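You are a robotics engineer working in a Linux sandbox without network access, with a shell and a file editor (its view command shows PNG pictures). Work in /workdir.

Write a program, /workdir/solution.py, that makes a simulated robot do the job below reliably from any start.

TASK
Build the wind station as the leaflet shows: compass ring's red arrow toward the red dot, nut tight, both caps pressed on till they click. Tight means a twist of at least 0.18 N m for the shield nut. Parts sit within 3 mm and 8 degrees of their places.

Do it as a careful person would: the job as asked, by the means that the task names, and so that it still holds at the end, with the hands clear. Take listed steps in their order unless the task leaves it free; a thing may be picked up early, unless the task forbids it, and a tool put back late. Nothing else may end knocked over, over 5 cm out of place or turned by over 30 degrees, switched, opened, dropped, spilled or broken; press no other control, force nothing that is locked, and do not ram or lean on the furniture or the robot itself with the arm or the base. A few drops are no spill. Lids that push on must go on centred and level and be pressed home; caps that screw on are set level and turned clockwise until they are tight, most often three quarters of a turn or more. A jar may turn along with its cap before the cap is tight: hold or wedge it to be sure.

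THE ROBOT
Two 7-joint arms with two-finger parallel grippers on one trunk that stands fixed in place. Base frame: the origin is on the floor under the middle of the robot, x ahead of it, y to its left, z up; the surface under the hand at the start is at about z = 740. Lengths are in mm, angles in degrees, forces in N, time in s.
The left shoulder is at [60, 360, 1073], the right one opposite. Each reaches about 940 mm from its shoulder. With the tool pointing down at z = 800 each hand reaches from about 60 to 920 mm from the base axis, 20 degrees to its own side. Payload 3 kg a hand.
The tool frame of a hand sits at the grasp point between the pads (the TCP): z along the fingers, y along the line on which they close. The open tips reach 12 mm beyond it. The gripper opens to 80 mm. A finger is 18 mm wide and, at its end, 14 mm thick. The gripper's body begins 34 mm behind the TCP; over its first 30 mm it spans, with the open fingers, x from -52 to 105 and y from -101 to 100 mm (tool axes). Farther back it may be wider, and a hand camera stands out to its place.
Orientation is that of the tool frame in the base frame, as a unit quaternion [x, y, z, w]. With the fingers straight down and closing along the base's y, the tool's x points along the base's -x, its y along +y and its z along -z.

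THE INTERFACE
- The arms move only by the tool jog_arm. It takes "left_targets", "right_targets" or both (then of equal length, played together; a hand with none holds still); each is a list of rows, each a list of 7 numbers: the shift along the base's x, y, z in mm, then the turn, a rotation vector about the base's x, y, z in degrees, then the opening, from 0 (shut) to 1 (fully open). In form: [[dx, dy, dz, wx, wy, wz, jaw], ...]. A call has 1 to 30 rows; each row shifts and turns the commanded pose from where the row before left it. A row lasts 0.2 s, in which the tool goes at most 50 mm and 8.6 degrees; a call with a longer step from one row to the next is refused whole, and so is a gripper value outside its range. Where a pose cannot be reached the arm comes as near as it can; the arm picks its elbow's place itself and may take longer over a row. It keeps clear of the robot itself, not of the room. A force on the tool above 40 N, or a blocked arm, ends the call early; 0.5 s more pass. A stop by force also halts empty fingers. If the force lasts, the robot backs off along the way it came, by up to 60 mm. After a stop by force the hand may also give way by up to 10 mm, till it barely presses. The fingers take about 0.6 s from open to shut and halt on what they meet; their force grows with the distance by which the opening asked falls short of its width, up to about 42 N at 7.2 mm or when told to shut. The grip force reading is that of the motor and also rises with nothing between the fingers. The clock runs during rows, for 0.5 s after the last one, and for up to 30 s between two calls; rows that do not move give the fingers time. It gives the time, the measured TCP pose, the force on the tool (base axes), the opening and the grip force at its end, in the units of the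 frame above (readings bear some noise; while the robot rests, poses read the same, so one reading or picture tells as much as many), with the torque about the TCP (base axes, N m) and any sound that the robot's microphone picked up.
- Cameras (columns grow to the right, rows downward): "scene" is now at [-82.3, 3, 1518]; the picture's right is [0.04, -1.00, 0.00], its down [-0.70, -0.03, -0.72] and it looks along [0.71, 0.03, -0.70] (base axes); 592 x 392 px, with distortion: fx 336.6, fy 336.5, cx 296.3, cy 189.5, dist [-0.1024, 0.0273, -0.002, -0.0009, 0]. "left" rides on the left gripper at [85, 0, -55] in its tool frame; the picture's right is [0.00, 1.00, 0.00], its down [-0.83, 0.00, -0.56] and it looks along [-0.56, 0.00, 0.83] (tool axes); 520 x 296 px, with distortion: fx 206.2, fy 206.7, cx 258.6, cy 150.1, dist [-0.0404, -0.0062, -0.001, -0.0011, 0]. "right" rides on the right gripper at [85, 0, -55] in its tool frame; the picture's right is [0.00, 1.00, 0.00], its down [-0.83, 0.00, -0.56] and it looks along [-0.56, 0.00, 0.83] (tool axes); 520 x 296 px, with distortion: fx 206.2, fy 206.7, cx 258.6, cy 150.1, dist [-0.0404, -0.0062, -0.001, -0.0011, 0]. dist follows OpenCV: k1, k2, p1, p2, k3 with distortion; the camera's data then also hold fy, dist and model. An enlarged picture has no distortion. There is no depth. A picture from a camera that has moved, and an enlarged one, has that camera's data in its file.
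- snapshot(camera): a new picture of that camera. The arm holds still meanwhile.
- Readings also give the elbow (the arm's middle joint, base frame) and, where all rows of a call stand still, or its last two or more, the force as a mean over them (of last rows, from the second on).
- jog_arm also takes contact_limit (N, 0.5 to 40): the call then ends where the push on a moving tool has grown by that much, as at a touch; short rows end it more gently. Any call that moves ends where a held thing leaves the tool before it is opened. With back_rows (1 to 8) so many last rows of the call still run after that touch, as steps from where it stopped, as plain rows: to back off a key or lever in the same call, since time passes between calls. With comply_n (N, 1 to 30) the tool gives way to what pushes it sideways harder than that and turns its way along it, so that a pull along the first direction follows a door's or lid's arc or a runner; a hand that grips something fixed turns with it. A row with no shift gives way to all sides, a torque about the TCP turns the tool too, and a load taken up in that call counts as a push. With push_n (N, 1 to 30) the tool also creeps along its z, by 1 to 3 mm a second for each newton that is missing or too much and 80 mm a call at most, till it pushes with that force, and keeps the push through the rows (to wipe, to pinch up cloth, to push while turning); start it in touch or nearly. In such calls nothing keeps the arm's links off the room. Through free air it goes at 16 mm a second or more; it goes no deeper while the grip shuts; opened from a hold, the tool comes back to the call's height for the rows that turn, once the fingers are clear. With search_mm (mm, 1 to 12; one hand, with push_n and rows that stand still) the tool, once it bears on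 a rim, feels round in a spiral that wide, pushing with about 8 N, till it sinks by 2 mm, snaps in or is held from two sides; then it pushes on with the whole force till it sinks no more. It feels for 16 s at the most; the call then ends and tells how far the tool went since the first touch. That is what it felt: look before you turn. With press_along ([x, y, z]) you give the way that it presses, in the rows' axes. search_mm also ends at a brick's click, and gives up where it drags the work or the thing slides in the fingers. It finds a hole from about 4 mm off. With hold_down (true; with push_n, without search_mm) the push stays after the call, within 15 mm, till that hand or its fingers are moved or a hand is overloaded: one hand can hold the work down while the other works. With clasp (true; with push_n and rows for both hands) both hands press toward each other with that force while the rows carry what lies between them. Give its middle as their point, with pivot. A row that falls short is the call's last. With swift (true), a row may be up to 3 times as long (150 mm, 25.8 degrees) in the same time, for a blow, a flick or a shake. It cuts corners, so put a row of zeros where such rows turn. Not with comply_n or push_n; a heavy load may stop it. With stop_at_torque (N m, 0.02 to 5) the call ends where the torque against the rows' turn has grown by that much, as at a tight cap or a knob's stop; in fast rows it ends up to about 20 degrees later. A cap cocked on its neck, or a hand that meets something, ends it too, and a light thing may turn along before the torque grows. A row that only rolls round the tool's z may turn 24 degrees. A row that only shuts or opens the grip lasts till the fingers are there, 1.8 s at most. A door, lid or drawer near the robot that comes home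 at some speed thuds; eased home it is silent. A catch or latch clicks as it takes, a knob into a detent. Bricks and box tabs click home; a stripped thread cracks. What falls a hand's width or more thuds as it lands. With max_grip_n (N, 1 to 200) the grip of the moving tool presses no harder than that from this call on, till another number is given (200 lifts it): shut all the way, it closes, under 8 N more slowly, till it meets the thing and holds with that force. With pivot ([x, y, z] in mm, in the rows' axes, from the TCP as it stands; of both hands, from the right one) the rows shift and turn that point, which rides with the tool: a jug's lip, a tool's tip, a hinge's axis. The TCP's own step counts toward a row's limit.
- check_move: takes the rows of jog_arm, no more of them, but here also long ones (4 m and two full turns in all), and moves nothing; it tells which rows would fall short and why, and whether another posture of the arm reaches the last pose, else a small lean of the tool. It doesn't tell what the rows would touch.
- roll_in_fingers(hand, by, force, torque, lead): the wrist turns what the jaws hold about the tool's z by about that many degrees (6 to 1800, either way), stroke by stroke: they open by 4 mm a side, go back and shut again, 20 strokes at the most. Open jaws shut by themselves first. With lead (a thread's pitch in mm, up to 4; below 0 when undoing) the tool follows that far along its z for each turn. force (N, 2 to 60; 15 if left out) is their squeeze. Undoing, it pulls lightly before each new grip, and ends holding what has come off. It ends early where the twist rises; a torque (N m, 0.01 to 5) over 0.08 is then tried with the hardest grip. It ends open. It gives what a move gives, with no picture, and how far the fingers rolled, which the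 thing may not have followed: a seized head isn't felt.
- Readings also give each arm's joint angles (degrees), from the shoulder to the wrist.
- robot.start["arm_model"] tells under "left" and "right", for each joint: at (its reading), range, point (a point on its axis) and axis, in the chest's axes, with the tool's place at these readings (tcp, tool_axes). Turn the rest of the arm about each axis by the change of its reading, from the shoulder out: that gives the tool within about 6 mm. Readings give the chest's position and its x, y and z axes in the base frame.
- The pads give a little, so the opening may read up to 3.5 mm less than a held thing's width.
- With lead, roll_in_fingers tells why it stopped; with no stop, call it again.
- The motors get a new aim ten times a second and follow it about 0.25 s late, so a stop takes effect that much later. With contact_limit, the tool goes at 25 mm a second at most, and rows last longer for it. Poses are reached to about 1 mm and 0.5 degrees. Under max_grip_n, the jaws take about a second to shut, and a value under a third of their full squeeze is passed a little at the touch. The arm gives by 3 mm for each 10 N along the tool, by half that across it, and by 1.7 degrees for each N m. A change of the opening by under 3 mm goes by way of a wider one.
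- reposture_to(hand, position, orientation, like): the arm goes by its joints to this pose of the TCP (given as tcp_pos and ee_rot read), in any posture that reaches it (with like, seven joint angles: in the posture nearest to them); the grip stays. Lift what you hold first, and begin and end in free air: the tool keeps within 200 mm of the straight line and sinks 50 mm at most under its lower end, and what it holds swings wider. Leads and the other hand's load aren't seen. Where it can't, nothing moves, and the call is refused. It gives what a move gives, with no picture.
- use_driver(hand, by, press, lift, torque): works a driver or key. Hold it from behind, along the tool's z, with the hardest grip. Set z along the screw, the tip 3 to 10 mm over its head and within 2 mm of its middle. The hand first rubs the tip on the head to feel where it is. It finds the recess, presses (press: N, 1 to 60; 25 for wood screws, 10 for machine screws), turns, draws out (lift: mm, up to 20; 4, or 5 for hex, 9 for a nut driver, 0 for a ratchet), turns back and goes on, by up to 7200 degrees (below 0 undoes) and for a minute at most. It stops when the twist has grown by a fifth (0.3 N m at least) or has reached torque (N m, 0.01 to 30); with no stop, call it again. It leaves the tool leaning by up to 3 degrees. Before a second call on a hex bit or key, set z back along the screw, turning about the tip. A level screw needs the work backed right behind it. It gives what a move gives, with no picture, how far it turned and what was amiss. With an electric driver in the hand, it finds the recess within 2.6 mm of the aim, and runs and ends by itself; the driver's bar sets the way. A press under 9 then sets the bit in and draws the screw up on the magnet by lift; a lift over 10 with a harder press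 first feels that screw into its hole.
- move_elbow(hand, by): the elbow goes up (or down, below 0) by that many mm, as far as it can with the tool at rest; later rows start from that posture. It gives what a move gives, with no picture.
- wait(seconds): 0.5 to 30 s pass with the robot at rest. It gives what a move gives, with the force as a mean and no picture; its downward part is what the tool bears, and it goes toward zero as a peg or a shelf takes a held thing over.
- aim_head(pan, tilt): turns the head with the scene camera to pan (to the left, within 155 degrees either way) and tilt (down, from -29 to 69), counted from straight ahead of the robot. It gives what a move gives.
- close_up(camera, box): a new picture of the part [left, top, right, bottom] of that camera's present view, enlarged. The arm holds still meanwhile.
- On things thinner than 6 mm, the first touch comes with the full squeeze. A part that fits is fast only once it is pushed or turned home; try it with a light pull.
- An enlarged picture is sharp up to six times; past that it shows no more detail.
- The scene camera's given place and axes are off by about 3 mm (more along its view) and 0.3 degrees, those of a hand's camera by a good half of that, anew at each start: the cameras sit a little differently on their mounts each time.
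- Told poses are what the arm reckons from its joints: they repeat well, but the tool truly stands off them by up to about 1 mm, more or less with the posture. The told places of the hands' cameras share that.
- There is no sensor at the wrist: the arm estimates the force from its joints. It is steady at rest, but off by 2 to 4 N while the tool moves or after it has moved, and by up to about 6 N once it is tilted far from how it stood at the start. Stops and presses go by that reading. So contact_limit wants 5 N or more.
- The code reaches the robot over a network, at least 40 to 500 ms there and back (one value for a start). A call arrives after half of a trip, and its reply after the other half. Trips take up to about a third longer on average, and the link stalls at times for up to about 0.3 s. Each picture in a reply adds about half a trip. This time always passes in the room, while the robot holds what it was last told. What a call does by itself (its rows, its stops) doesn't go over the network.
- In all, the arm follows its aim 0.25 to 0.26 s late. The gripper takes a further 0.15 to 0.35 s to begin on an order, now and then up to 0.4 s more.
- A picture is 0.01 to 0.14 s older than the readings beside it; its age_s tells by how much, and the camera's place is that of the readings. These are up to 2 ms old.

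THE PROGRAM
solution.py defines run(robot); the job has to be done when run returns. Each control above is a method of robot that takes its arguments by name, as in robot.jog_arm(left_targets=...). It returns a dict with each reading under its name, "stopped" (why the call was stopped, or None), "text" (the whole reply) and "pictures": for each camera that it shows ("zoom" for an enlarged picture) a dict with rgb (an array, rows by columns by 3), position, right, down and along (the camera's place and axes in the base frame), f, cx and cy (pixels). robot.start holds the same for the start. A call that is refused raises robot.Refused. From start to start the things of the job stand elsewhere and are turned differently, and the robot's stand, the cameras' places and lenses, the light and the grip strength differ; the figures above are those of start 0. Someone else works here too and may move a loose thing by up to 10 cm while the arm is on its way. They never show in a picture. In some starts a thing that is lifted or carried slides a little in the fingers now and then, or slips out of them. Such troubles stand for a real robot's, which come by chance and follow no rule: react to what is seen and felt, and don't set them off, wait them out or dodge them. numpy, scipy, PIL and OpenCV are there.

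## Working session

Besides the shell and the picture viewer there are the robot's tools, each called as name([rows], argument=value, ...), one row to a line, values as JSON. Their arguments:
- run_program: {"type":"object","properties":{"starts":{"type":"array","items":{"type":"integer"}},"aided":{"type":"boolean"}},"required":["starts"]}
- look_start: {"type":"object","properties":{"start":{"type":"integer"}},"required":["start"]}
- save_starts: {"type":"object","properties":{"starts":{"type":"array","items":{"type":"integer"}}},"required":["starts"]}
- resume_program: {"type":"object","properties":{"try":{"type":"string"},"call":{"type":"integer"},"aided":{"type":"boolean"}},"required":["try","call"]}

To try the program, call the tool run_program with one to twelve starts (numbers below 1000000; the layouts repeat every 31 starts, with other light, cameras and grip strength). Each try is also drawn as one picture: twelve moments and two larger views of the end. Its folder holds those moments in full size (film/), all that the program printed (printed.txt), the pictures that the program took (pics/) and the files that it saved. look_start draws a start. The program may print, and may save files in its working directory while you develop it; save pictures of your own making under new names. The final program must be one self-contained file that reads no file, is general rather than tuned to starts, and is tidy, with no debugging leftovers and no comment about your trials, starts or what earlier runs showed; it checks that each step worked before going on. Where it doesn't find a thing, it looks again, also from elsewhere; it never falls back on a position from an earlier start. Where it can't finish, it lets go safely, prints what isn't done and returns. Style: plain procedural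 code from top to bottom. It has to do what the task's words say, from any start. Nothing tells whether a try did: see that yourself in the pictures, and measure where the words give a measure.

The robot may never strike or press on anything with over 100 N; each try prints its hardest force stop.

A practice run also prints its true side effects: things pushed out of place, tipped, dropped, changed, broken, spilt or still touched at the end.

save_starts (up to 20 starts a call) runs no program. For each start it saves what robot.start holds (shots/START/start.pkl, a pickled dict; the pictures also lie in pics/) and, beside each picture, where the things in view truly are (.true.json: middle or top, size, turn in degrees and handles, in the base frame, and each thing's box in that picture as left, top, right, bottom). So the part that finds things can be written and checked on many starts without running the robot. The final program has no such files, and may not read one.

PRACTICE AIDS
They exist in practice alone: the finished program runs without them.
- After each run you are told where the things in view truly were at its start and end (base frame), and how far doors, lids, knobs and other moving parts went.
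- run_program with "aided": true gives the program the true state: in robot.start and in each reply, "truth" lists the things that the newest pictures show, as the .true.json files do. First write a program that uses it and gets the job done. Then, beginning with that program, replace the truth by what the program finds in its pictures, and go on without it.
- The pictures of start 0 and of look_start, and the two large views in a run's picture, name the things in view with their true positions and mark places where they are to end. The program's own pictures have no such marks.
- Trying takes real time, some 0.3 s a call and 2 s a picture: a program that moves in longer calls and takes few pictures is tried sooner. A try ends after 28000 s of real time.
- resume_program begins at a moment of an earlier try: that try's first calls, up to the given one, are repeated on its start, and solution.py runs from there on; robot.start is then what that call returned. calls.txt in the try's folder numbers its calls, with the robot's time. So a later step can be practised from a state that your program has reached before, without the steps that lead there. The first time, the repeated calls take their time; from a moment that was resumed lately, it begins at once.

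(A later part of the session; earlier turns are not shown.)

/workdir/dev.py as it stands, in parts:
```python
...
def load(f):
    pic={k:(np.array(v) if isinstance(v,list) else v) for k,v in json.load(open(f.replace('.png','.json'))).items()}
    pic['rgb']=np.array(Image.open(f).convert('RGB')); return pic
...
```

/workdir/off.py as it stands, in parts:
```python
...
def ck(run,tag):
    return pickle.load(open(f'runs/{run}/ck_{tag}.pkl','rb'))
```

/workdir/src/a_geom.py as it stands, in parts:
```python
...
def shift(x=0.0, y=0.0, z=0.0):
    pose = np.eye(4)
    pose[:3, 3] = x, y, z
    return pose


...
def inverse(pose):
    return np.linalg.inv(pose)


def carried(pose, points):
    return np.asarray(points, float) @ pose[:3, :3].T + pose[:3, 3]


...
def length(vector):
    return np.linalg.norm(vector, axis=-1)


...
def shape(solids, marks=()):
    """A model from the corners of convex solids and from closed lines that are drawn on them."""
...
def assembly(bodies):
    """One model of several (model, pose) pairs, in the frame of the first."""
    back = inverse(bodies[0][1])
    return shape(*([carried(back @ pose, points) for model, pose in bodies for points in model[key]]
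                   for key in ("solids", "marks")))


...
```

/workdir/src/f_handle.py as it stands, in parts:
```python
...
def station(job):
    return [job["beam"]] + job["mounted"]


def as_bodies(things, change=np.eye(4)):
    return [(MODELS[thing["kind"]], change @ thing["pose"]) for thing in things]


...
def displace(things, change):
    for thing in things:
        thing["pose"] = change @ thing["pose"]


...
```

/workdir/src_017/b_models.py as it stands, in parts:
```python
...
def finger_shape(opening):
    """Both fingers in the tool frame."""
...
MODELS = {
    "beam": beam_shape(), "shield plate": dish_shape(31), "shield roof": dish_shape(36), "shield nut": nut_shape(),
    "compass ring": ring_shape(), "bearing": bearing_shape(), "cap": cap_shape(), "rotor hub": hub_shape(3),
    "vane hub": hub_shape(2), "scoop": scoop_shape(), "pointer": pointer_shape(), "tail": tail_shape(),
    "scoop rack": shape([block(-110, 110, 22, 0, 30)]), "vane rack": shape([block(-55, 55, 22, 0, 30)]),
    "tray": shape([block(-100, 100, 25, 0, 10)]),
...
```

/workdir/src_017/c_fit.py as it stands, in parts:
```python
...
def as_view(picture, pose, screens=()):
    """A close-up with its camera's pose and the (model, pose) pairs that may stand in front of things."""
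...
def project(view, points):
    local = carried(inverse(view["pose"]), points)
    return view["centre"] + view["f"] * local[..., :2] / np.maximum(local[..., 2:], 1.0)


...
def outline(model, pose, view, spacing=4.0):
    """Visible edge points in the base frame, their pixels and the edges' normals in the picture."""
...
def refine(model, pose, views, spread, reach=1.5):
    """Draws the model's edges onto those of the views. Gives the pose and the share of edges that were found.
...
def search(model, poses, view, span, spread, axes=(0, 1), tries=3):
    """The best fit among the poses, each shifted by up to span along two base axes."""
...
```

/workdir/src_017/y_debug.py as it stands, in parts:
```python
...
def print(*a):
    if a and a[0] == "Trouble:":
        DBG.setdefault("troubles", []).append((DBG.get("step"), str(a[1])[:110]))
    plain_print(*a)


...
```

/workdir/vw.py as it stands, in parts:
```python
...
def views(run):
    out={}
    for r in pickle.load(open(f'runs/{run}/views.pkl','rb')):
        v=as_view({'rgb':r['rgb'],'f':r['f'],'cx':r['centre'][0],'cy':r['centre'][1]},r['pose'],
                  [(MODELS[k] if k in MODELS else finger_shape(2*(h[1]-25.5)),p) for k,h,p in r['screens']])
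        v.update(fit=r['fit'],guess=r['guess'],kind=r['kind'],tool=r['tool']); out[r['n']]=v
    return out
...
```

```bash
cd /workdir && cat src/g_build.py src/h_run.py src/y_debug.py
```

```text
# ---------------------------------------------------------------- nut and caps

NUT_START, NUT_HOME, NUT_TWIST = 109.0, 101.5, 0.18


def stands_fast(job, hand, arc):
    """Turns the nut in short steps. Tells whether it bore the twist, so that its corners forced the fingers apart."""
    idle, widths, twists = job["now"][hand + "_wrist_torque"][2], [], []
    for pose in arc:
        reply = play(job, hand, [pose], [0], max_grip_n=28)
        widths.append(reply[hand + "_width"])
        twists.append(reply[hand + "_wrist_torque"][2] - idle)
    return max(widths - np.minimum.accumulate(widths)) > 0.65 and max(twists) > NUT_TWIST


def tighten(job, hand):
    """Turns the nut down stroke by stroke, till it sits on the roof and has stood fast twice."""
    nut, = of_kind(job["mounted"], "shield nut")
    point, fast = GRIPS["shield nut"][0][0], 0
    for stroke in range(70):
        axis = nut["pose"][:3, 3]
        arc = [shift(*axis) @ grip_pose(point, outward(job, hand, axis) - 8.2 * step, 38) for step in range(-9, 10)]
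        arc = [pose for pose in arc if ease(job, hand, pose) > 2 and spare_reach(job, hand, pose) > 18]
        if stroke == 0:
            travel(job, hand, raised(arc[0], 35), FULL_GAP)
        if stroke % 5 == 0 or fast:
            change = follow(job, hand, [nut], 4, (2, 2, 2, 0, 0, 0))
            displace(without(station(job), nut), shift(*change[:2, 3]))
            arc = [change @ pose for pose in arc]
        to_go = nut["pose"][2, 3] - job["beam"]["pose"][2, 3] - NUT_HOME
        if fast == 2:
            break
        move(job, hand, arc[0], gap=38, stride=10)
        settle(job, hand, arc[0], 1.1)
        arc[0] = job["aim"][hand]
        if to_go < 1.2 or stroke > 45 or fast:
            fast += stands_fast(job, hand, arc)
        else:
            play(job, hand, arc, [0] * len(arc))
    move(job, hand, raised(job["aim"][hand], 35), gap=38, stride=15, max_grip_n=200)
    if fast < 2 or to_go > 2.5:
        raise Mishap("the nut does not come tight on the roof")
    measure_beam(job)


def clicks_home(job, hand):
    """Presses the cap in the fingers down till it clicks; if nothing is heard, a light pull tells whether it is fast."""
    for force in (13, 18, 23):
        if not job["heard"]:
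            press(job, hand, force)
    if job["heard"]:
        return True
    feel(job, hand, raised(job["aim"][hand], 2))
    return bool(feel(job, hand, raised(job["aim"][hand], 14), stride=2, contact_limit=7))


# ---------------------------------------------------------------- hubs and racks

HUB = {"scoop": "rotor hub", "pointer": "vane hub", "tail": "vane hub"}


def on_hub(job, hub):
    return [hub] + [thing for thing in job["mounted"] if HUB.get(thing["kind"]) == hub["kind"]]


def turn_hub(job, hand, hub, yaw, within):
    """Turns a hub to the yaw by straddling the socket on the robot's side, or the tail's fin, and leading it round."""
    period = LOOKS[hub["kind"]][1]
    for _ in range(6):
        axis, by = hub["pose"][:3, 3], wrapped(yaw - yaw_of(hub["pose"]))
        if abs(by) < within:
            return
        azimuth, best = outward(job, hand, axis), 180 - np.clip(by / 2, -30, 30)
        first = best + wrapped(yaw_of(hub["pose"]) - azimuth - best, period)
        last = np.clip(first + by, 85, 275)
        by_fin = any(abs(wrapped(yaw_of(tail["pose"]) - azimuth - first)) < 45
                     for tail in of_kind(on_hub(job, hub), "tail"))
        spot, gap = ([82, 0, 57], 7) if by_fin else ([26, 0, 14], 19.5)
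        arc = [leaning(axis + carried(turn(z=azimuth + angle), spot), azimuth, 14) @ turn(z=-angle) @ shift(z=-8)
               for angle in np.linspace(first, last, int(abs(last - first) / 7) + 2)]
        travel(job, hand, raised(arc[0], 32), 32)
        move(job, hand, arc[0], stride=5, contact_limit=9)
        play(job, hand, arc + arc[-1:] * 2, [gap] * (len(arc) + 2))
        move(job, hand, raised(arc[-1], 65), gap=32, stride=15)
        displace(on_hub(job, hub), about(axis, last - first))
        follow(job, hand, on_hub(job, hub), 3, (2, 2, 0, 0, 0, 5), range(-period // 2, period // 2, 5))
    raise Mishap(f"the {hub['kind']} does not stay where it is turned")


def free_socket(job, hand, hub):
    """The seat of an empty socket that faces away from the arm; the hub is turned if none does."""
    options = []
    for angle in range(0, 360, LOOKS[hub["kind"]][1]):
        socket = turn(z=angle) @ shift(SOCKET_X, 0, SOCKET_Z)
        seat = hub["pose"] @ socket
        if all(length(seat[:2, 3] - thing["pose"][:2, 3]) > 10 for thing in on_hub(job, hub)):
            options.append((wrapped(outward(job, hand, seat[:3, 3]) + 12 * SIDE[hand] - yaw_of(seat)), socket))
    by, socket = min(options, key=lambda option: abs(option[0]))
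    turn_hub(job, hand, hub, yaw_of(hub["pose"]) + by, 22)
    return hub["pose"] @ socket


def in_rack(job, rack):
    """The parts that stand in the rack, nearest first."""
    spots = [(carried(inverse(rack["pose"]), thing["pose"][:3, 3]), thing) for thing in job["things"]
             if HOLDER.get(thing["kind"]) == rack["kind"]]
    return [thing for (x, y, z), thing in sorted(spots, key=lambda entry: entry[0][0])
            if abs(x) < MODELS[rack["kind"]]["high"][0] and abs(y) < 8 and z > 25]


def rack_grip(hand, rack, head, lean):
    """The tool in a rack's frame, one finger on its near end and one behind the head at x = head; and their gap."""
    end = -MODELS[rack["kind"]]["high"][0]
    span, sine, cosine = head + 6.4 - end, np.sin(np.radians(lean)), np.cos(np.radians(lean))
    drop = (span * sine + 7) / cosine
    gap = span * cosine + drop * sine
    return leaning([end, 0, 41 - drop], 0, lean) @ shift(gap / 2, 0, -12) @ turn(z=-90 * SIDE[hand]), gap


def plan_slide(job, hand, rack, part, grips):
    """The least slide of a rack after which one of the grips reaches the part.

    Gives the tool in the rack's frame, its gap, and the rack's poses: aside of its home, aside of here, and at the end.
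    """
    parts, start = in_rack(job, rack), rack["pose"]
    home = job["homes"].setdefault(rack["kind"], start)
    bodies = obstacles(job, rack, *parts)
    head, drawn = carried(inverse(start), parts[0]["pose"][:3, 3])[0], carried(inverse(start), home[:3, 3])[0]
    holds_on = [rack_grip(hand, rack, head, lean) for lean in (10, 15, 20, 25, 30, 34)]
    for aside, twist in ((0, 0), (12, 0), (12, 6), (24, 0), (24, 6), (24, 12), (30, 18), (0, -6), (-12, -12)):
        line = home @ shift(y=aside * SIDE[hand]) @ turn(z=-twist * SIDE[hand])
        usable = [(grip, gap) for grip, gap in holds_on
                  if gap < 66 and min(ease(job, hand, pose @ grip) for pose in (start, line @ shift(-drawn))) > 4]
        for (grip, gap), step in itertools.product(usable[:1], (15, -15)):
            for way in np.arange(drawn, 320 if step > 0 else -30, step):
                change = line @ shift(-way) @ inverse(start)
                moving = as_bodies([rack] + parts, change) + hand_bodies(change @ start @ grip, gap + 12)
                nearest = carried(change @ start, MODELS[rack["kind"]]["corners"])[:, 0].min()
                if clearance(moving, bodies) < 6 or nearest < TABLE_FRONT - 20:
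                    break
                if any(merit(job, hand, change @ upright(part["pose"]) @ tool, 27, bodies) > 6.5 for tool in grips):
                    return grip, gap, line @ shift(-drawn), change @ start
    raise Mishap(f"the {rack['kind']} cannot be slid into reach")


def come_to_rack(job, hand, rack, grip, gap):
    travel(job, hand, raised(rack["pose"] @ grip, 70), FULL_GAP)
    follow(job, hand, [rack] + in_rack(job, rack), 10, (5, 5, 0, 0, 0, 5), range(-8, 9, 2))
    move(job, hand, raised(rack["pose"] @ grip, 35), gap=gap + 12)
    move(job, hand, rack["pose"] @ grip, stride=5, contact_limit=9)


def leave_rack(job, hand, rack, gap, pose):
    group = [rack] + in_rack(job, rack)
    displace(group, pose @ inverse(rack["pose"]))
    move(job, hand, raised(job["aim"][hand], 70), gap=gap + 12, stride=15)
    follow(job, hand, group, 18, (5, 5, 0, 0, 0, 5), range(-14, 15, 2))


def fetch_rack(job, hand, rack, part, seat):
    """Slides a rack to where the hand can take the part out of it."""
    grips = [plan["grip"] for plan in grip_plans(job, hand, part, seat) if plan["at seat"] > 7]
    grip, gap, beside, end = plan_slide(job, hand, rack, part, grips)
    come_to_rack(job, hand, rack, grip, gap)
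    move(job, hand, beside @ grip, end @ grip, gap=gap - 3, stride=10)
    leave_rack(job, hand, rack, gap, end)


def return_rack(job, hand, kind):
    """Pushes an emptied rack back along its length to where it stood."""
    for rack in of_kind(job["things"], kind):
        way = carried(inverse(rack["pose"]), job["homes"].get(kind, rack["pose"])[:3, 3])[0]
        if way > 20:
            end, head = rack["pose"] @ shift(way), 30 - MODELS[kind]["high"][0]
            options = [rack_grip(hand, rack, head, lean) for lean in (10, 15, 20, 25, 30, 34)]
            grip, gap = max(options, key=lambda option: min(ease(job, hand, end @ option[0]), 6))
            come_to_rack(job, hand, rack, grip, gap)
            move(job, hand, end @ grip, gap=gap, stride=10)
            leave_rack(job, hand, rack, gap, end)


def align_hub(job, hand, kind, yaw, period):
    """Turns a hub till an arm of the kind points along the beam as in the leaflet."""
    arm, hub = of_kind(job["mounted"], kind)[0], of_kind(job["mounted"], HUB[kind])[0]
    by = wrapped(yaw_of(job["beam"]["pose"]) + yaw - yaw_of(arm["pose"]), period)
    turn_hub(job, hand, hub, yaw_of(hub["pose"]) + by, 3)


# ---------------------------------------------------------------- the leaflet

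# For each kind: the height of its seat over the table, and by how much it is higher when it meets its pin or socket.
SEATS = {"shield plate": (25, 86), "shield roof": (79, 32), "shield nut": (NUT_START, 7), "compass ring": (38, 28),
         "bearing": (66, 42), "rotor hub": (73, 35), "vane hub": (73, 35), "cap": (98, 10)}
PLATE_PITCH = 18.0


def seat_load(job, seat, entry, hub):
    """Brings the load home to its seat, lining it up anew if it jams. Gives the seat as it was last seen."""
    kind, hand = job["load"]["kind"], job["load"]["hand"]
    top, short = 70 if kind == "compass ring" else entry, 3 * (kind == "cap")
    for _ in range(3):
        seat = line_up(job, seat, top, hub)
        job["heard"] = []
        if lower(job, raised(seat, short), entry - short) and (kind != "cap" or clicks_home(job, hand)):
            return seat
        move(job, hand, at_level(job["aim"][hand], (seat @ inverse(job["load"]["held"]))[2, 3] + top + 13), stride=6)
    raise Mishap(f"the {kind} does not go down to its seat")


def mount(job, hand, kind):
    """Takes a part of the kind and puts it in its place: on the middle rod, or on the post on the hand's side."""
    post, hub = 0 if kind.startswith("shield") else -POST_X * SIDE[hand], None
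    parts = sorted(of_kind(job["things"], kind), key=lambda part: length(part["pose"][:3, 3] - job["shoulder"][hand]))
    if not parts:
        raise Mishap(f"no {kind} is in sight")
    if kind in HUB:
        hub, = of_kind(job["mounted"], HUB[kind])
        seat, entry, parts = free_socket(job, hand, hub), PEG, parts[-1:]
        for rack in of_kind(job["things"], HOLDER[kind]):
            if not without(parts, *in_rack(job, rack)) and choose_grip(job, [hand], parts, seat)["merit"] < 3:
                fetch_rack(job, hand, rack, parts[0], seat)
    else:
        below = PLATE_PITCH * len(of_kind(job["mounted"], kind)) * (kind == "shield plate")
        seat = job["beam"]["pose"] @ shift(post, 0, SEATS[kind][0] + below) @ turn(z=-90)
        entry = SEATS[kind][1] - below
    plan = choose_grip(job, [hand, OTHER[hand]], parts, seat)
    if plan["merit"] < 0.5:
        raise Mishap(f"no {kind} lies where a hand can grip it")
    pick(job, plan)
    part = {"kind": kind, "pose": seat_load(job, plan["seat"], entry, hub)}
    release(job)
    if not is_seated(job, plan["hand"], part):
        raise Mishap(f"the {kind} does not sit in its place")
    job["mounted"].append(part)
    if hub or kind in HUB.values():
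        follow(job, plan["hand"], on_hub(job, hub or part), 3, (1, 1, 0, 0, 0, 5), range(-30, 31, 5))
# ---------------------------------------------------------------- the whole job

def put_back(job):
    """Sets the load down where it was taken from."""
    load = job["load"]
    hand = load["hand"]
    move(job, hand, at_level(job["aim"][hand], TABLE + 150), stride=8)
    travel(job, hand, raised(upright(load["pose"]) @ inverse(load["held"]), 28))
    lower(job, upright(load["pose"]), PEG)
    release(job)


def recover(job):
    """Lays down what is still held, gets the hands clear, and looks at everything anew."""
    for hand in SIDE:
        job["aim"][hand] = tool_pose(job, hand)
    if job["load"] and holds(job):
        put_back(job)
    job["load"] = None
    for hand in SIDE:
        opening = min(job["now"][hand + "_width"] + 12, FULL_GAP)
        feel(job, hand, at_level(job["aim"][hand], HIGH), gap=opening, stride=15)
    survey(job)


def attempt(job, action, *arguments):
    for tries in range(4):
        try:
            if tries:
                recover(job)
            return action(job, *arguments)
        except (Mishap, job["robot"].Refused) as trouble:
            print("Trouble:", trouble)
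    raise Mishap("too many troubles")


STEPS = (
    [(mount, "right", "shield plate")] * 3 + [(mount, "right", "shield roof"), (mount, "right", "shield nut")]
    + [(tighten, "right"), (mount, "right", "compass ring"), (mount, "right", "bearing"), (mount, "left", "bearing")]
    + [(mount, "left", "rotor hub"), (mount, "right", "vane hub"), (mount, "right", "cap"), (mount, "left", "cap")]
    + [(mount, "left", "scoop")] * 3 + [(return_rack, "left", "scoop rack"), (align_hub, "left", "scoop", 0, 120)]
    + [(mount, "right", "tail"), (mount, "right", "pointer"), (return_rack, "right", "vane rack")]
    + [(align_hub, "right", "pointer", 180, 360)])


def run(robot):
    job = connect(robot)
    for hand in SIDE:
        calibrate(job, hand)
    survey(job)
    for step in STEPS:
        attempt(job, *step)
    for hand in SIDE:
        park(job, hand)


# ---------------------------------------------------------------- development only
import pickle, time, base64, zlib
from PIL import Image
DBG = {"n": 0, "depth": 0, "quiet": False, "job": None, "views": [], "calls": 0}


def P(pose):
    r = Rotation.from_matrix(pose[:3, :3]).as_euler("ZYX", degrees=True)
    return "[%.2f %.2f %.2f | y%.1f p%.1f r%.1f]" % (*pose[:3, 3], *r)


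def name_of(model):
    return next((k for k, m in MODELS.items() if m is model), "other")


def overlay(model, pose, view, support, guess):
    im = np.ascontiguousarray(view["rgb"].clip(0, 255).astype(np.uint8))
    DBG["n"] += 1
    DBG["views"].append({"n": DBG["n"], "rgb": im.copy(), "pose": view["pose"], "f": view["f"], "centre": view["centre"],
                         "fit": pose, "guess": guess, "kind": name_of(model), "tool": view.get("tool"),
                         "screens": [(name_of(m), m["high"], p) for m, p in view["screens"]]})
    for u, v in outline(model, pose, view)[1].round().astype(int):
        im[v, u] = (255, 0, 255); im[v, u + 1] = (255, 255, 0)
    cv2.putText(im, "%d %s %.2f" % (DBG["n"], name_of(model), support), (3, im.shape[0] - 6), 0, 0.5, (255, 255, 0), 1, cv2.LINE_AA)
    Image.fromarray(im).save("f%03d.jpg" % DBG["n"], quality=88)
    print("   FIT %d %s %.2f %s d=%s" % (DBG["n"], name_of(model), support, P(pose), step_between(guess, pose).round(1).tolist()), DBG.get("creep"))


def watched(inner, first):
    def outer(model, poses, view, *a, **k):
        DBG["depth"] += 1
        try:
            fit = inner(model, poses, view, *a, **k)
        finally:
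            DBG["depth"] -= 1
        for v in view if isinstance(view, list) else [view]:
            if DBG["depth"] == 0 and "tint" not in v:
                overlay(model, fit[0], v, fit[1], first(poses))
        return fit
    return outer


search = watched(search, lambda poses: poses[len(poses) // 2])
refine = watched(refine, lambda pose: pose)
plain_call, plain_stock = call, take_stock


def call(job, control, **arguments):
    DBG["job"] = job
    before = dict(job["now"])
    reply = plain_call(job, control, **arguments)
    if control == "close_up":
        h = arguments["camera"]
        if h != "scene":
            DBG["creep"] = (np.array(job["now"][h + "_tcp_pos"]) - before[h + "_tcp_pos"]).round(1).tolist() if h + "_tcp_pos" in reply else "none"
        if reply.get("truth"):
            DBG.setdefault("truth", []).append((job["now"]["clock"], DBG["n"] + 1, reply["truth"]))
        return reply
    hands = [h for h in SIDE if h + "_targets" in arguments or arguments.get("hand") == h] or [DBG.get("hand", "right")]
    DBG["hand"] = h = hands[0]
    n = job["now"]
    extra = {k: v for k, v in arguments.items() if "targets" not in k}
    print(" %6.1f %s %s %s F%s T%s w%.1f g%.0f q%s %s %s" % (n["clock"], h[0], control[:3], n[h + "_tcp_pos"], n[h + "_force"], n[h + "_wrist_torque"],
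          n[h + "_width"], n[h + "_grip_force"], np.round(n[h + "_joint angles"]).astype(int).tolist(), extra or "", (reply["stopped"] or "")[:75]))
    for line in reply["text"].split("\n"):
        if line and not line.startswith(("left_", "right_", "chest", "head", "clock", "truth", "left joints", "right joints", "stopped in")):
            print("        >>", line[:260])
    return reply


def take_stock(view, *a, **k):
    things = plain_stock(view, *a, **k)
    im = np.ascontiguousarray(view["rgb"].clip(0, 255).astype(np.uint8))
    for t in things:
        for u, v in outline(MODELS[t["kind"]], t["pose"], view)[1].round().astype(int):
            im[v, u] = (255, 0, 255); im[v, u + 1] = (255, 255, 0)
    DBG["n"] += 1
    Image.fromarray(im).save("s%03d.jpg" % DBG["n"], quality=88)
    print("   STOCK", DBG["n"], len(things), [(t["kind"], t["pose"][:2, 3].round().tolist(), round(float(t.get("score", 0)), 2)) for t in things])
    return things


def checkpoint(job, tag):
    state = {k: v for k, v in job.items() if k not in ("robot", "now")}
    pickle.dump(state, open("ck_%s.pkl" % tag, "wb"))
    if tag == "end":
        pickle.dump(DBG["views"], open("views.pkl", "wb"))
        pickle.dump(DBG.get("truth"), open("truth.pkl", "wb"))
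    print("CHECKPOINT", tag, "clock", job["now"]["clock"])


def restored(robot, blob):
    job = pickle.loads(zlib.decompress(base64.b64decode(blob)))
    job.update(robot=robot, now=dict(robot.start))
    call(job, "wait", seconds=0.5)
    return job


plain_pick, plain_lower, plain_slide, plain_attempt, plain_run, plain_recover = pick, lower, plan_slide, attempt, run, recover
plain_print = print


def print(*a):
    if a and a[0] == "Trouble:":
        DBG.setdefault("troubles", []).append((DBG.get("step"), str(a[1])[:110]))
    plain_print(*a)


def pick(job, plan):
    print("PLAN", plan["hand"], plan["part"]["kind"], round(plan["merit"], 1), P(plan["part"]["pose"] @ plan["grip"]), P(plan["seat"] @ plan["grip"]))
    return plain_pick(job, plan)


def lower(job, seat, entry):
    print("GOAL", P(seat @ inverse(job["load"]["held"])))
    try:
        return plain_lower(job, seat, entry)
    finally:
        print("PART", step_between(seat, tool_pose(job, job["load"]["hand"]) @ job["load"]["held"]).round(1).tolist())


def plan_slide(job, hand, rack, *a):
    r = plain_slide(job, hand, rack, *a)
    print("DRAG", P(rack["pose"]), P(r[2]), P(r[3]), round(180 - tilt_of(r[0])), round(r[1]))
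    return r


def mark(job, tag):
    call(job, "wait", seconds=0.5)
    checkpoint(job, tag)


def attempt(job, action, *arguments):
    DBG["step"] = DBG.get("step", 0) + 1
    mark(job, "%02d" % DBG["step"])
    print("STEP", DBG["step"], action.__name__, [a for a in arguments if not isinstance(a, dict)])
    return plain_attempt(job, action, *arguments)


def recover(job, *a):
    mark(job, "t%d" % len(DBG.get("troubles", [])))
    return plain_recover(job, *a)


def guarded(inner, robot):
    try:
        inner(robot)
    except Exception as error:
        import traceback
        print(traceback.format_exc())
        DBG.setdefault("troubles", []).append(("CRASH", repr(error)[:200]))
    mark(DBG["job"], "end")
    print("\n" * 2300, "TROUBLES", DBG.get("troubles"), "step", DBG.get("step"))


def run(robot):
    guarded(plain_run, robot)
```

```bash
cd /workdir && for f in build.py e0.py e1.py off.py mock.py d21.py st.sh lg.sh mont.py ed.py vw.py; do echo "=== $f"; cat $f; done
```

```text
=== build.py
"""build.py main.py [checkpoint.pkl]  -> solution.py with the debug chunk; build.py final -> the plain program"""
import sys,glob,base64,zlib
parts=[f for f in sorted(glob.glob('/workdir/src/*.py')) if 'y_debug' not in f]
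s=''.join(open(f).read().rstrip('\n').lstrip('\n')+'\n\n\n' for f in parts).rstrip('\n')+'\n'
if sys.argv[1]!='final':
    s+=open('/workdir/src/y_debug.py').read()
    if len(sys.argv)>2: s+='\nBLOB=%r\n'%base64.b64encode(zlib.compress(open(sys.argv[2],'rb').read()))
    s+='\n'+open(sys.argv[1]).read()
compile(s,'solution.py','exec')
open('/workdir/solution.py','w').write(s); print(len(s.split('\n')),'lines')
=== e0.py

=== e1.py
def experiment(robot):
    job = restored(robot, BLOB); hand = "right"
    nut, = of_kind(job["mounted"], "shield nut")
    point = GRIPS["shield nut"][0][0]
    def stroke(tag, gap, grip=200, back=False):
        change = follow(job, hand, [nut], 4, (2, 2, 2, 0, 0, 0))
        axis = shift(*nut["pose"][:3, 3])
        arc = [axis @ grip_pose(point, outward(job, hand, axis[:3, 3]) - angle, 38) for angle in np.arange(-7, 8) * 3.5]
        if back: arc = arc[::-1]
        move(job, hand, arc[0], gap=38, stride=10)
        settle(job, hand, arc[0], 0.8)
        set_gap(job, hand, gap, max_grip_n=grip)
        out = []
        for pose in arc[1:]:
            play(job, hand, [pose])
            n = job["now"]
            out.append((n["right_wrist_torque"][2], n["right_width"], step_between(pose, tool_pose(job, hand))[5], n["right_grip_force"]))
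        set_gap(job, hand, 38)
        out = np.array(out)
        print("RES", tag, "z %.2f" % nut["pose"][2, 3], "Tz %.2f" % out[2:, 0].mean(), "lag %.2f" % out[2:, 2].mean(), "g %.0f" % out[:, 3].mean(), job["heard"])
        print("RES  ", *out[:, 0], "|", *out[:, 1])
    job["heard"] = []
    stroke("open", 38)
    stroke("open", 38)
    stroke("g10", 0, 10)
    stroke("g15", 0, 15)
    stroke("g22", 0, 22)
    stroke("g22", 0, 22)
    stroke("full", 0)
    stroke("full", 0)
    stroke("open", 38)
    stroke("back open", 38, back=True)
    stroke("back full", 0, back=True)
    stroke("full", 0)
    stroke("full", 0)
def run(robot):
    guarded(experiment, robot)
=== off.py
from vw import *
import time
for f in 'd_robot e_survey f_handle g_build h_run'.split(): exec(open('src/%s.py'%f).read())
def ck(run,tag):
    return pickle.load(open(f'runs/{run}/ck_{tag}.pkl','rb'))
=== mock.py
exec(open("off.py").read())
import sys
LOG=[]
class R:
    class Refused(Exception): pass
def setpose(job,hand,T):
    job['now'][hand+'_tcp_pos']=T[:3,3].tolist(); job['now'][hand+'_ee_rot']=Rotation.from_matrix(T[:3,:3]).as_quat().tolist()
def call(job,control,**a):
    st=None
    for hand in SIDE:
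        T=tool_pose(job,hand)
        for row in a.get(hand+'_targets',[]):
            assert length(row[:3])<=50 and length(row[3:6])<=8.6,row
            T=nudged(T,np.array(row[:6])); job['now']['clock']+=0.2
            w=row[6]*80 or job.get('w',0); job['now'][hand+'_width']=w
            if ease(job,hand,T)<-3: LOG.append(('ease',round(ease(job,hand,T))))
            for t in station(job)+job['things']:
                c=clearance([(HAND,T)],as_bodies([t]),3)
                if c<2: LOG.append(('hand',t['kind'],round(c)))
        setpose(job,hand,T)
    job['now']['clock']+=0.7
    if 'push_n' in a: job['heard']=['snap']
    if a.get('max_grip_n')==28:
        of_kind(job['mounted'],'shield nut')[0]['pose'][2,3]=841.5
    return {'stopped':st,'right_width':28+np.random.rand()*1.3,'right_wrist_torque':[0,0,.4]}
def look_at(job,hand,thing,*a,**k): return thing['pose'],0.9
def check_load(job): return False
def measure_beam(job): pass
pp=pick
def pick(job,plan):
    job['w']=plan['width']; LOG.append('%s%.0f/%.0f'%(plan['hand'][0],plan['merit'],180-tilt_of(plan['grip']))); pp(job,plan)
ps=plan_slide
def plan_slide(job,hand,rack,*a):
    r=ps(job,hand,rack,*a); LOG.append(('slide',step_between(rack['pose'],r[3])[[0,1,5]].round().tolist())); return r
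def prep(job):
    job['robot']=R(); job['now']={'clock':0,'right_wrist_torque':[0,0,0]}
    for h in SIDE: setpose(job,h,job['aim'][h]); job['now'][h+'_width']=80
    for t in job['things']:
        if t['kind'] in HOLDER.values(): t['pose']=t["pose"] @ turn(z=180 * (abs(yaw_of(t["pose"])) > 90))
    return job
def fake(s):
    import glob
    f=sorted(glob.glob(f'runs/*_start{s}/ck_01.pkl'))
    if f and s!=7: return prep(pickle.load(open(f[-1],'rb')))
    r=R(); r.start=pickle.load(open(f'shots/{s%31}/start.pkl','rb')); job=connect(r)
    LL=pickle.load(open(f'runs/008_start{s}/log.pkl','rb')); v=joined([as_view(p,camera_pose(p)) for p in LL[:3]])
    T,q=find_beam(v); job['beam']={'kind':'beam','pose':T}; B=as_bodies(station(job))
    job['things']=take_stock(v,[k for k in KIT for _ in range(KIT[k])],B); H=take_stock(v,('tray','scoop rack'),B); job['things']+=H+take_stock(v,['vane rack'],B+as_bodies(H)); return prep(job)
if __name__=='__main__':
  for s in sys.argv[1:]:
    job=fake(int(s)); t0=time.time(); o=[]
    for action,*a in STEPS:
        LOG.clear()
        try: action(job,*a)
        except Mishap as e: LOG.append(str(e).upper())
        if LOG: o.append('%s %s'%(a[1][-5:] if len(a)>1 else 'tight',' '.join(map(str,dict.fromkeys(map(str,LOG))))))
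    print(s,'%.0f s cpu %.0f'%(job['now']['clock'],time.time()-t0),'; '.join(o).replace("'",""))
=== d21.py
from off import *
import re,glob
for run in sorted(glob.glob('runs/017_*')):
    run=run[5:]; V=None; step=0; o=[]
    raw={r['n']:r for r in pickle.load(open(f'runs/{run}/views.pkl','rb'))}
    for line in open(f'runs/{run}/printed.txt',errors='ignore'):
        if line.startswith('STEP'): step=int(line.split()[1])
        m=re.match(r'\s+FIT (\d+) beam',line)
        if m and step and step!=6:
            r=raw[int(m[1])]; job=ck(run,'%02d'%step)
            v=as_view({'rgb':r['rgb'],'f':r['f'],'cx':r['centre'][0],'cy':r['centre'][1]},r['pose'],[(MODELS[k] if k in MODELS else finger_shape(2*(h[1]-25.5)),p) for k,h,p in r['screens'][:2]])
            displace(station(job),shift(*np.random.uniform(-1.5,1.5,2))@r['guess']@inverse(job['beam']['pose'])); t=time.time()
            pose,q=search(assembly(as_bodies(station(job))),[job['beam']['pose']],v,8,(5,5,0,0,0,0))
            v['screens']+=as_bodies(job['mounted'],shift(z=-1.2))
            p2,q2=refine(MODELS['beam'],pose,[v],(1,1,0,0,0,.3),.8)
            o.append('%d:%.2f/%.1f/%.1f'%(step,q,length((p2-pose)[:2,3]),length((p2-r['fit'])[:2,3])))
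    print(run[9:],' '.join(o),'t%.1f'%(time.time()-t))
=== st.sh
#!/bin/bash
# st.sh run step [width] : the log of one step
awk -v s="$2" '/^STEP /{on=($2==s)} on' runs/$1/printed.txt | grep -av CHECKPOINT | sed "s/ q\[[^]]*\]//; s/ T\[[^]]*\]//; s/stopped in row \([0-9]*\) ([a-z]* hand): the force on the tool changed.*/STOP\1/; s/'//g; s/, /,/g; s/^ *//; s/ jog / /; s/contact_limit: /cl/" | cut -c1-${3:-150}
=== lg.sh
#!/bin/bash
# lg.sh dir pattern
grep -a "${2:-PLAN\|PART\|SEEN\|FIT\|contact\|push\|>>\|CHECK\|TURN\|DRAG\|GOAL\|Error}" runs/$1/printed.txt | sed "s/ q\[[^]]*\]//; s/ T\[[^]]*\]//; s/stopped in row \([0-9]*\) ([a-z]* hand): the force on the tool changed.*/STOP\1/; s/'//g; s/, /,/g; s/^ *//" | cut -c1-${3:-170}
=== mont.py
import sys
from PIL import Image, ImageDraw
def mont(files, cols, out='/tmp/m.png', scale=1.0, label=True):
    ims=[Image.open(f).convert('RGB') for f in files]
    if scale!=1: ims=[i.resize((int(i.width*scale),int(i.height*scale)),Image.LANCZOS) for i in ims]
    w=max(i.width for i in ims);h=max(i.height for i in ims)
    rows=(len(ims)+cols-1)//cols
    W=Image.new('RGB',(w*cols,h*rows))
    for k,i in enumerate(ims):
        if label: ImageDraw.Draw(i).text((2,2),files[k].split('/')[-1],fill=(255,255,0))
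        W.paste(i,(w*(k%cols),h*(k//cols)))
    W.save(out)
if __name__=='__main__':
    mont(sys.argv[3:],int(sys.argv[1]),scale=float(sys.argv[2]))
=== ed.py
import re
def sub(p,*pairs):
    p='/workdir/src/'+p; s=open(p).read()
    for a,b in zip(pairs[::2],pairs[1::2]):
        assert s.count(a)==1,(p,a,s.count(a)); s=s.replace(a,b)
    open(p,'w').write(s)
def put(name,text):
    """replaces the top-level function of this name, wherever it is"""
    import glob
    for p in sorted(glob.glob('/workdir/src/[a-x]_*.py')):
        s=open(p).read(); m=re.search(r'^def %s\(.*?(?=^\n\n\S|\Z)'%name,s,re.S|re.M)
        if m:
            t=text.strip('\n')+'\n' if text.strip() else ''
            open(p,'w').write(re.sub(r'\n{4,}','\n\n\n',s[:m.start()]+t+s[m.end():])); return
    raise KeyError(name)
=== vw.py
from dims import *
def views(run):
    out={}
    for r in pickle.load(open(f'runs/{run}/views.pkl','rb')):
        v=as_view({'rgb':r['rgb'],'f':r['f'],'cx':r['centre'][0],'cy':r['centre'][1]},r['pose'],
                  [(MODELS[k] if k in MODELS else finger_shape(2*(h[1]-25.5)),p) for k,h,p in r['screens']])
        v.update(fit=r['fit'],guess=r['guess'],kind=r['kind'],tool=r['tool']); out[r['n']]=v
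    return out
def P(pose):
    r = Rotation.from_matrix(pose[:3, :3]).as_euler("ZYX", degrees=True)
    return "[%.2f %.2f %.2f | y%.1f p%.1f r%.1f]" % (*pose[:3, 3], *r)
```

```bash
cd /workdir && ls runs | tail -15 && ls runs/017_start31 | head -30 && nproc && free -g && time python3 d21.py
```

```text
015_start8
015_start9
016_start11
017_start10
017_start11
017_start2
017_start31
017_start32
017_start34
017_start35
017_start5
017_start6
017_start7
017_start8
017_start9
calls.txt
ck_01.pkl
ck_02.pkl
ck_03.pkl
ck_04.pkl
ck_05.pkl
ck_06.pkl
ck_07.pkl
ck_08.pkl
ck_09.pkl
ck_10.pkl
ck_11.pkl
ck_12.pkl
ck_13.pkl
ck_14.pkl
ck_15.pkl
ck_16.pkl
ck_17.pkl
ck_18.pkl
ck_19.pkl
ck_20.pkl
ck_21.pkl
ck_22.pkl
ck_end.pkl
f001.jpg
f002.jpg
f006.jpg
f007.jpg
f008.jpg
f009.jpg
2
               total        used        free      shared  buff/cache   available
Mem:               3           0           3           0           0           3
Swap:              0           0           0
10 1:0.61/0.0/0.2 2:0.77/0.1/1.8 3:0.69/0.6/0.1 4:0.80/0.0/0.0 5:0.61/0.4/0.1 7:0.76/0.1/0.0 8:0.79/0.1/0.0 9:0.67/0.3/0.0 10:0.55/0.2/0.1 11:0.68/0.3/0.0 12:0.69/0.2/0.0 13:0.77/0.3/0.0 t1.1
11 1:0.64/0.1/0.0 2:0.67/0.5/0.0 3:0.85/0.1/0.0 4:0.72/0.5/0.0 5:0.73/0.4/0.1 7:0.79/0.3/0.0 8:0.65/0.2/0.0 9:0.66/0.0/0.0 10:0.63/0.1/0.0 11:0.58/0.2/0.0 12:0.66/0.2/0.0 13:0.49/0.3/0.0 t1.0
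2 1:0.67/0.1/0.0 2:0.72/0.3/0.0 3:0.80/0.2/0.0 4:0.77/0.3/0.0 5:0.68/0.2/0.0 7:0.73/0.0/0.0 8:0.64/0.1/0.0 9:0.66/0.5/0.0 10:0.65/0.2/0.0 11:0.59/0.6/0.0 12:0.71/0.0/0.0 13:0.59/0.4/0.1 t1.0
31 1:0.42/0.0/0.7 2:0.57/0.3/0.1 3:0.73/0.1/1.5 4:0.58/0.2/1.0 5:0.33/0.3/0.9 7:0.56/1.0/0.3 8:0.62/0.1/0.8 9:0.33/0.4/1.5 10:0.45/0.3/0.8 11:0.58/0.1/0.9 12:0.43/0.4/1.0 13:0.69/0.4/0.2 t1.0
32 1:0.63/0.1/0.1 2:0.63/0.4/0.0 3:0.82/0.0/4.8 4:0.76/0.2/6.0 4:0.75/0.2/5.6 t0.4
34 1:0.77/0.0/0.0 2:0.90/0.1/0.0 3:0.75/0.1/0.0 4:0.90/0.1/0.0 5:0.65/0.1/0.0 7:0.72/0.2/0.0 8:0.78/0.1/0.0 9:0.69/0.6/0.0 10:0.56/0.4/0.1 11:0.75/0.3/0.0 12:0.69/0.1/0.0 13:0.66/0.1/0.1 t1.0
35 1:0.68/0.0/0.0 2:0.69/0.4/0.0 3:0.72/0.4/0.0 4:0.83/0.1/0.0 5:0.60/0.2/0.0 7:0.69/0.3/0.1 7:0.68/0.3/0.0 7:0.71/0.4/0.0 7:0.75/0.2/0.0 8:0.72/0.3/0.0 9:0.75/0.4/0.0 10:0.59/0.4/0.1 11:0.71/0.2/0.0 12:0.60/0.6/0.2 13:0.75/0.4/0.0 t0.9
5 1:0.64/0.0/0.1 2:0.67/0.3/0.2 3:0.83/0.0/0.1 4:0.81/0.3/0.0 5:0.72/0.2/0.1 7:0.79/0.1/0.0 8:0.80/0.2/0.0 9:0.57/0.0/0.0 10:0.56/0.2/0.0 11:0.76/0.2/0.0 12:0.75/0.2/0.0 13:0.61/0.2/0.0 t0.9
6 1:0.66/0.1/0.0 2:0.78/0.3/0.0 3:0.76/0.3/0.0 4:0.81/0.1/0.0 5:0.70/0.1/0.2 7:0.79/0.1/0.0 8:0.87/0.0/0.0 9:0.62/0.5/0.1 10:0.67/0.1/0.0 11:0.80/0.4/0.0 12:0.70/0.1/0.0 13:0.64/0.3/0.0 t1.1
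7 1:0.71/0.0/0.4 2:0.83/0.0/0.2 3:0.63/0.6/0.2 4:0.64/0.4/0.0 5:0.33/0.2/1.1 7:0.75/0.6/1.4 8:0.79/0.3/1.1 9:0.51/0.3/0.0 10:0.66/0.2/0.0 11:0.74/0.5/1.2 12:0.53/0.2/0.0 13:0.68/0.7/0.1 t0.8
8 1:0.65/0.1/0.0 2:0.78/0.2/0.0 3:0.85/0.3/0.1 4:0.78/0.1/4.9 5:0.71/0.3/0.2 7:0.80/0.5/0.0 8:0.71/0.4/0.0 9:0.47/0.4/0.0 10:0.47/0.4/0.9 11:0.65/0.6/0.1 12:0.64/0.2/0.0 13:0.44/0.3/1.5 t0.8
9 1:0.65/0.1/0.0 2:0.81/0.2/0.0 3:0.87/0.1/0.0 4:0.80/0.3/0.0 5:0.68/0.3/0.1 7:0.81/0.1/0.0 8:0.88/0.1/0.0 9:0.66/0.2/0.0 10:0.67/0.1/0.0 11:0.84/0.4/0.0 12:0.78/0.1/0.0 13:0.73/0.5/0.0 t0.9
real	1m11.600s
user	1m25.799s
sys	0m1.082s
```

View /workdir/start0/pics/000_scene.png

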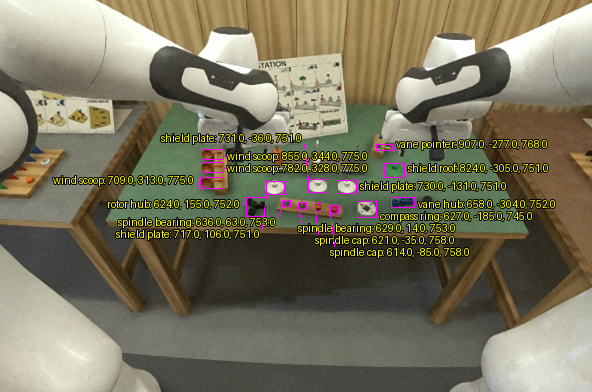

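```bash
cd /workdir && cat dims.py | head -20; cat > d22.py <<'E'
from off import *
import re,glob
from PIL import Image
B=MODELS['beam']; POSTS=shape(B['solids'][1:])
tiles=[]
for run in sorted(glob.glob('runs/017_*')):
    run=run[5:]; V=None; step=0; o=[]
    raw={r['n']:r for r in pickle.load(open(f'runs/{run}/views.pkl','rb'))}
    for line in open(f'runs/{run}/printed.txt',errors='ignore'):
        if line.startswith('STEP'): step=int(line.split()[1])
        m=re.match(r'\s+FIT (\d+) beam',line)
        if m and step and step!=6:
            r=raw[int(m[1])]; job=ck(run,'%02d'%step)
            v=as_view({'rgb':r['rgb'],'f':r['f'],'cx':r['centre'][0],'cy':r['centre'][1]},r['pose'],[(MODELS[k] if k in MODELS else finger_shape(2*(h[1]-25.5)),p) for k,h,p in r['screens'][:2]])
            displace(station(job),shift(*np.random.uniform(-1.5,1.5,2))@r['guess']@inverse(job['beam']['pose'])); t=time.time()
            beam=job['beam']['pose']
            pose,q=search(assembly([(POSTS,beam)]+as_bodies(job['mounted'])),[beam],v,8,(5,5,0,0,0,0))
            v['screens']+=as_bodies(job['mounted'],shift(z=-1.2))
            p2,q2=refine(POSTS,pose,[v],(1,1,0,0,0,0),.7)
            o.append('%d:%.2f/%.1f/%.1f'%(step,q,length((p2-pose)[:2,3]),length((p2-r['fit'])[:2,3])))
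            if length((p2-r['fit'])[:2,3])>0.9:
                im=r['rgb'].copy()
                for u,w in outline(POSTS,p2,v)[1].round().astype(int): im[w,u]=(255,0,255)
                post=0 if step<6 else (-135 if step in (9,10,13) else 135)
                c=project(v,carried(p2,[post,0,108])).round().astype(int)
                t_=np.array(Image.fromarray(im).crop((c[0]-60,c[1]-60,c[0]+60,c[1]+60)).resize((180,180),Image.LANCZOS))
                cv2.putText(t_,'%s/%d'%(run[9:],step),(2,12),0,.45,(255,255,0),1); tiles.append(t_)
    print(run[9:],' '.join(o),'t%.1f'%(time.time()-t))
while len(tiles)%7: tiles.append(tiles[0]*0)
Image.fromarray(np.vstack([np.hstack(tiles[i:i+7]) for i in range(0,len(tiles),7)])).save('/tmp/m.png')
E
python3 d22.py
```

```text
from dev import *
exec(open('src/a_geom.py').read()); PIXEL_ORIGIN=0.0; FAINT_EDGE=2.0; exec(open('src/c_fit.py').read()); exec(open('src/b_models.py').read())
def draw(view,bodies,scale=1):
    im=cv2.resize(view['rgb'].astype(np.uint8),None,fx=scale,fy=scale,interpolation=cv2.INTER_CUBIC)
    for m,T in bodies:
        _,px,_=outline(m,T,view,4)
        for u,v in ((px+.5)*scale-.5).round().astype(int): im[v,u]=(255,0,255); im[v,u+1]=(255,255,0)
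    return im
def tool(p):
    T=np.eye(4);T[:3,:3]=Rotation.from_quat(p['rot']).as_matrix();T[:3,3]=p['tcp'];return T
def bundle(items,x,sig,reaches=(14,10,8,6,4,3,3,2,2,2)):
    """items: (build(x)->(solids,marks), pose(x), view, cam(x))"""
    keys=[k for k in x if sig.get(k,3)>0]; x0=dict(x)
    for reach in reaches:
        A=[];b=[]
        for build,pose,view,cam in items:
            m=shape(*build(x)); view['pose']=cam(x); T=pose(x)
            pairs,fr=edge_samples(m,T,view,3); pts,px,n=outline(m,T,view,3)
            d,c=nearest_edges(view,px,n,reach); w=np.sqrt(c/(1+(d/(reach/3))**2))/1.0
            J=np.zeros((len(d),len(keys)))
10 1:0.84/0.0/0.3 2:0.77/0.5/1.8 3:0.81/0.5/0.5 4:0.76/0.5/0.5 5:0.71/0.4/0.4 7:0.85/0.0/0.2 8:0.71/0.2/0.1 9:0.71/0.0/0.3 10:0.53/0.3/0.1 11:0.65/0.0/0.2 12:0.68/0.1/0.1 13:0.79/0.0/0.4 t0.9
11 1:0.88/0.0/0.1 2:0.74/0.5/0.2 3:0.89/0.0/0.2 4:0.76/0.5/0.1 5:0.67/0.5/0.1 7:0.86/0.0/0.3 8:0.65/0.6/0.2 9:0.53/0.0/0.0 10:0.61/0.1/0.1 11:0.57/0.5/0.2 12:0.62/0.4/0.1 13:0.53/0.2/0.2 t0.9
2 1:0.85/0.0/0.1 2:0.79/0.2/0.2 3:0.91/0.1/0.2 4:0.78/0.2/0.3 5:0.78/0.1/0.2 7:0.82/0.0/0.1 8:0.64/0.4/0.1 9:0.65/0.0/0.6 10:0.72/0.1/0.2 11:0.56/0.2/0.7 12:0.67/0.1/0.1 13:0.58/0.3/0.7 t0.9
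31 1:0.63/0.2/0.7 2:0.75/0.0/0.4 3:0.76/0.2/1.6 4:0.74/0.3/1.0 5:0.47/0.2/1.0 7:0.67/0.0/1.4 8:0.70/0.5/1.2 9:0.70/0.0/1.4 10:0.58/0.3/1.0 11:0.59/0.3/1.2 12:0.52/0.3/1.2 13:0.68/0.4/0.6 t1.0
32 1:0.81/0.0/0.1 2:0.80/0.1/0.3 3:0.78/0.4/4.9 4:0.81/0.1/6.1 4:0.76/0.2/5.7 t0.3
34 1:0.70/0.0/0.2 2:0.85/0.1/0.1 3:0.81/0.1/0.1 4:0.79/0.1/0.1 5:0.67/0.3/0.1 7:0.77/0.0/0.2 8:0.72/0.1/0.1 9:0.72/0.0/0.7 10:0.70/0.1/0.3 11:0.72/0.3/0.6 12:0.68/0.1/0.1 13:0.68/0.0/0.1 t1.1
35 1:0.76/0.0/0.2 2:0.71/0.5/0.0 3:0.69/0.5/0.0 4:0.78/0.2/0.0 5:0.52/0.3/0.0 7:0.79/0.0/0.4 7:0.77/0.0/0.3 7:0.65/0.0/0.5 7:0.80/0.0/0.3 8:0.66/0.4/0.1 9:0.75/0.0/0.5 10:0.61/0.2/0.3 11:0.71/0.4/0.5 12:0.62/0.1/0.9 13:0.73/0.3/0.5 t0.8
5 1:0.85/0.0/0.1 2:0.77/0.4/0.4 3:0.79/0.3/0.4 4:0.77/0.5/0.4 5:0.67/0.5/0.4 7:0.84/0.0/0.1 8:0.66/0.4/0.1 9:0.53/0.0/0.1 10:0.49/0.2/0.1 11:0.73/0.3/0.2 12:0.71/0.2/0.1 13:0.60/0.2/0.1 t0.9
6 1:0.88/0.0/0.1 2:0.77/0.3/0.2 3:0.77/0.3/0.3 4:0.77/0.3/0.3 5:0.63/0.3/0.3 7:0.86/0.0/0.1 8:0.85/0.1/0.1 9:0.58/0.0/0.6 10:0.68/0.1/0.1 11:0.76/0.1/0.6 12:0.67/0.1/0.1 13:0.67/0.1/0.5 t1.0
7 1:0.70/0.0/0.1 2:0.86/0.1/0.1 3:0.74/0.7/0.1 4:0.80/0.3/0.2 5:0.50/0.3/0.1 7:0.83/0.0/0.6 8:0.76/0.1/1.4 9:0.54/0.0/0.4 10:0.62/0.1/0.2 11:0.74/0.3/0.4 12:0.48/0.4/0.2 13:0.72/0.1/0.7 t1.0
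8 1:0.86/0.0/0.1 2:0.77/0.3/0.4 3:0.80/0.4/0.4 4:0.77/0.3/4.9 5:0.69/0.4/0.3 7:0.85/0.0/0.6 8:0.68/0.0/0.3 9:0.45/0.0/0.5 10:0.54/0.2/1.1 11:0.64/0.1/0.8 12:0.63/0.1/0.2 13:0.50/0.1/1.4 t1.0
9 1:0.88/0.0/0.1 2:0.78/0.3/0.1 3:0.83/0.2/0.1 4:0.77/0.3/0.1 5:0.63/0.4/0.1 7:0.88/0.0/0.1 8:0.89/0.1/0.0 9:0.61/0.0/0.2 10:0.69/0.1/0.1 11:0.83/0.1/0.5 12:0.79/0.1/0.0 13:0.72/0.3/0.4 t1.0
```

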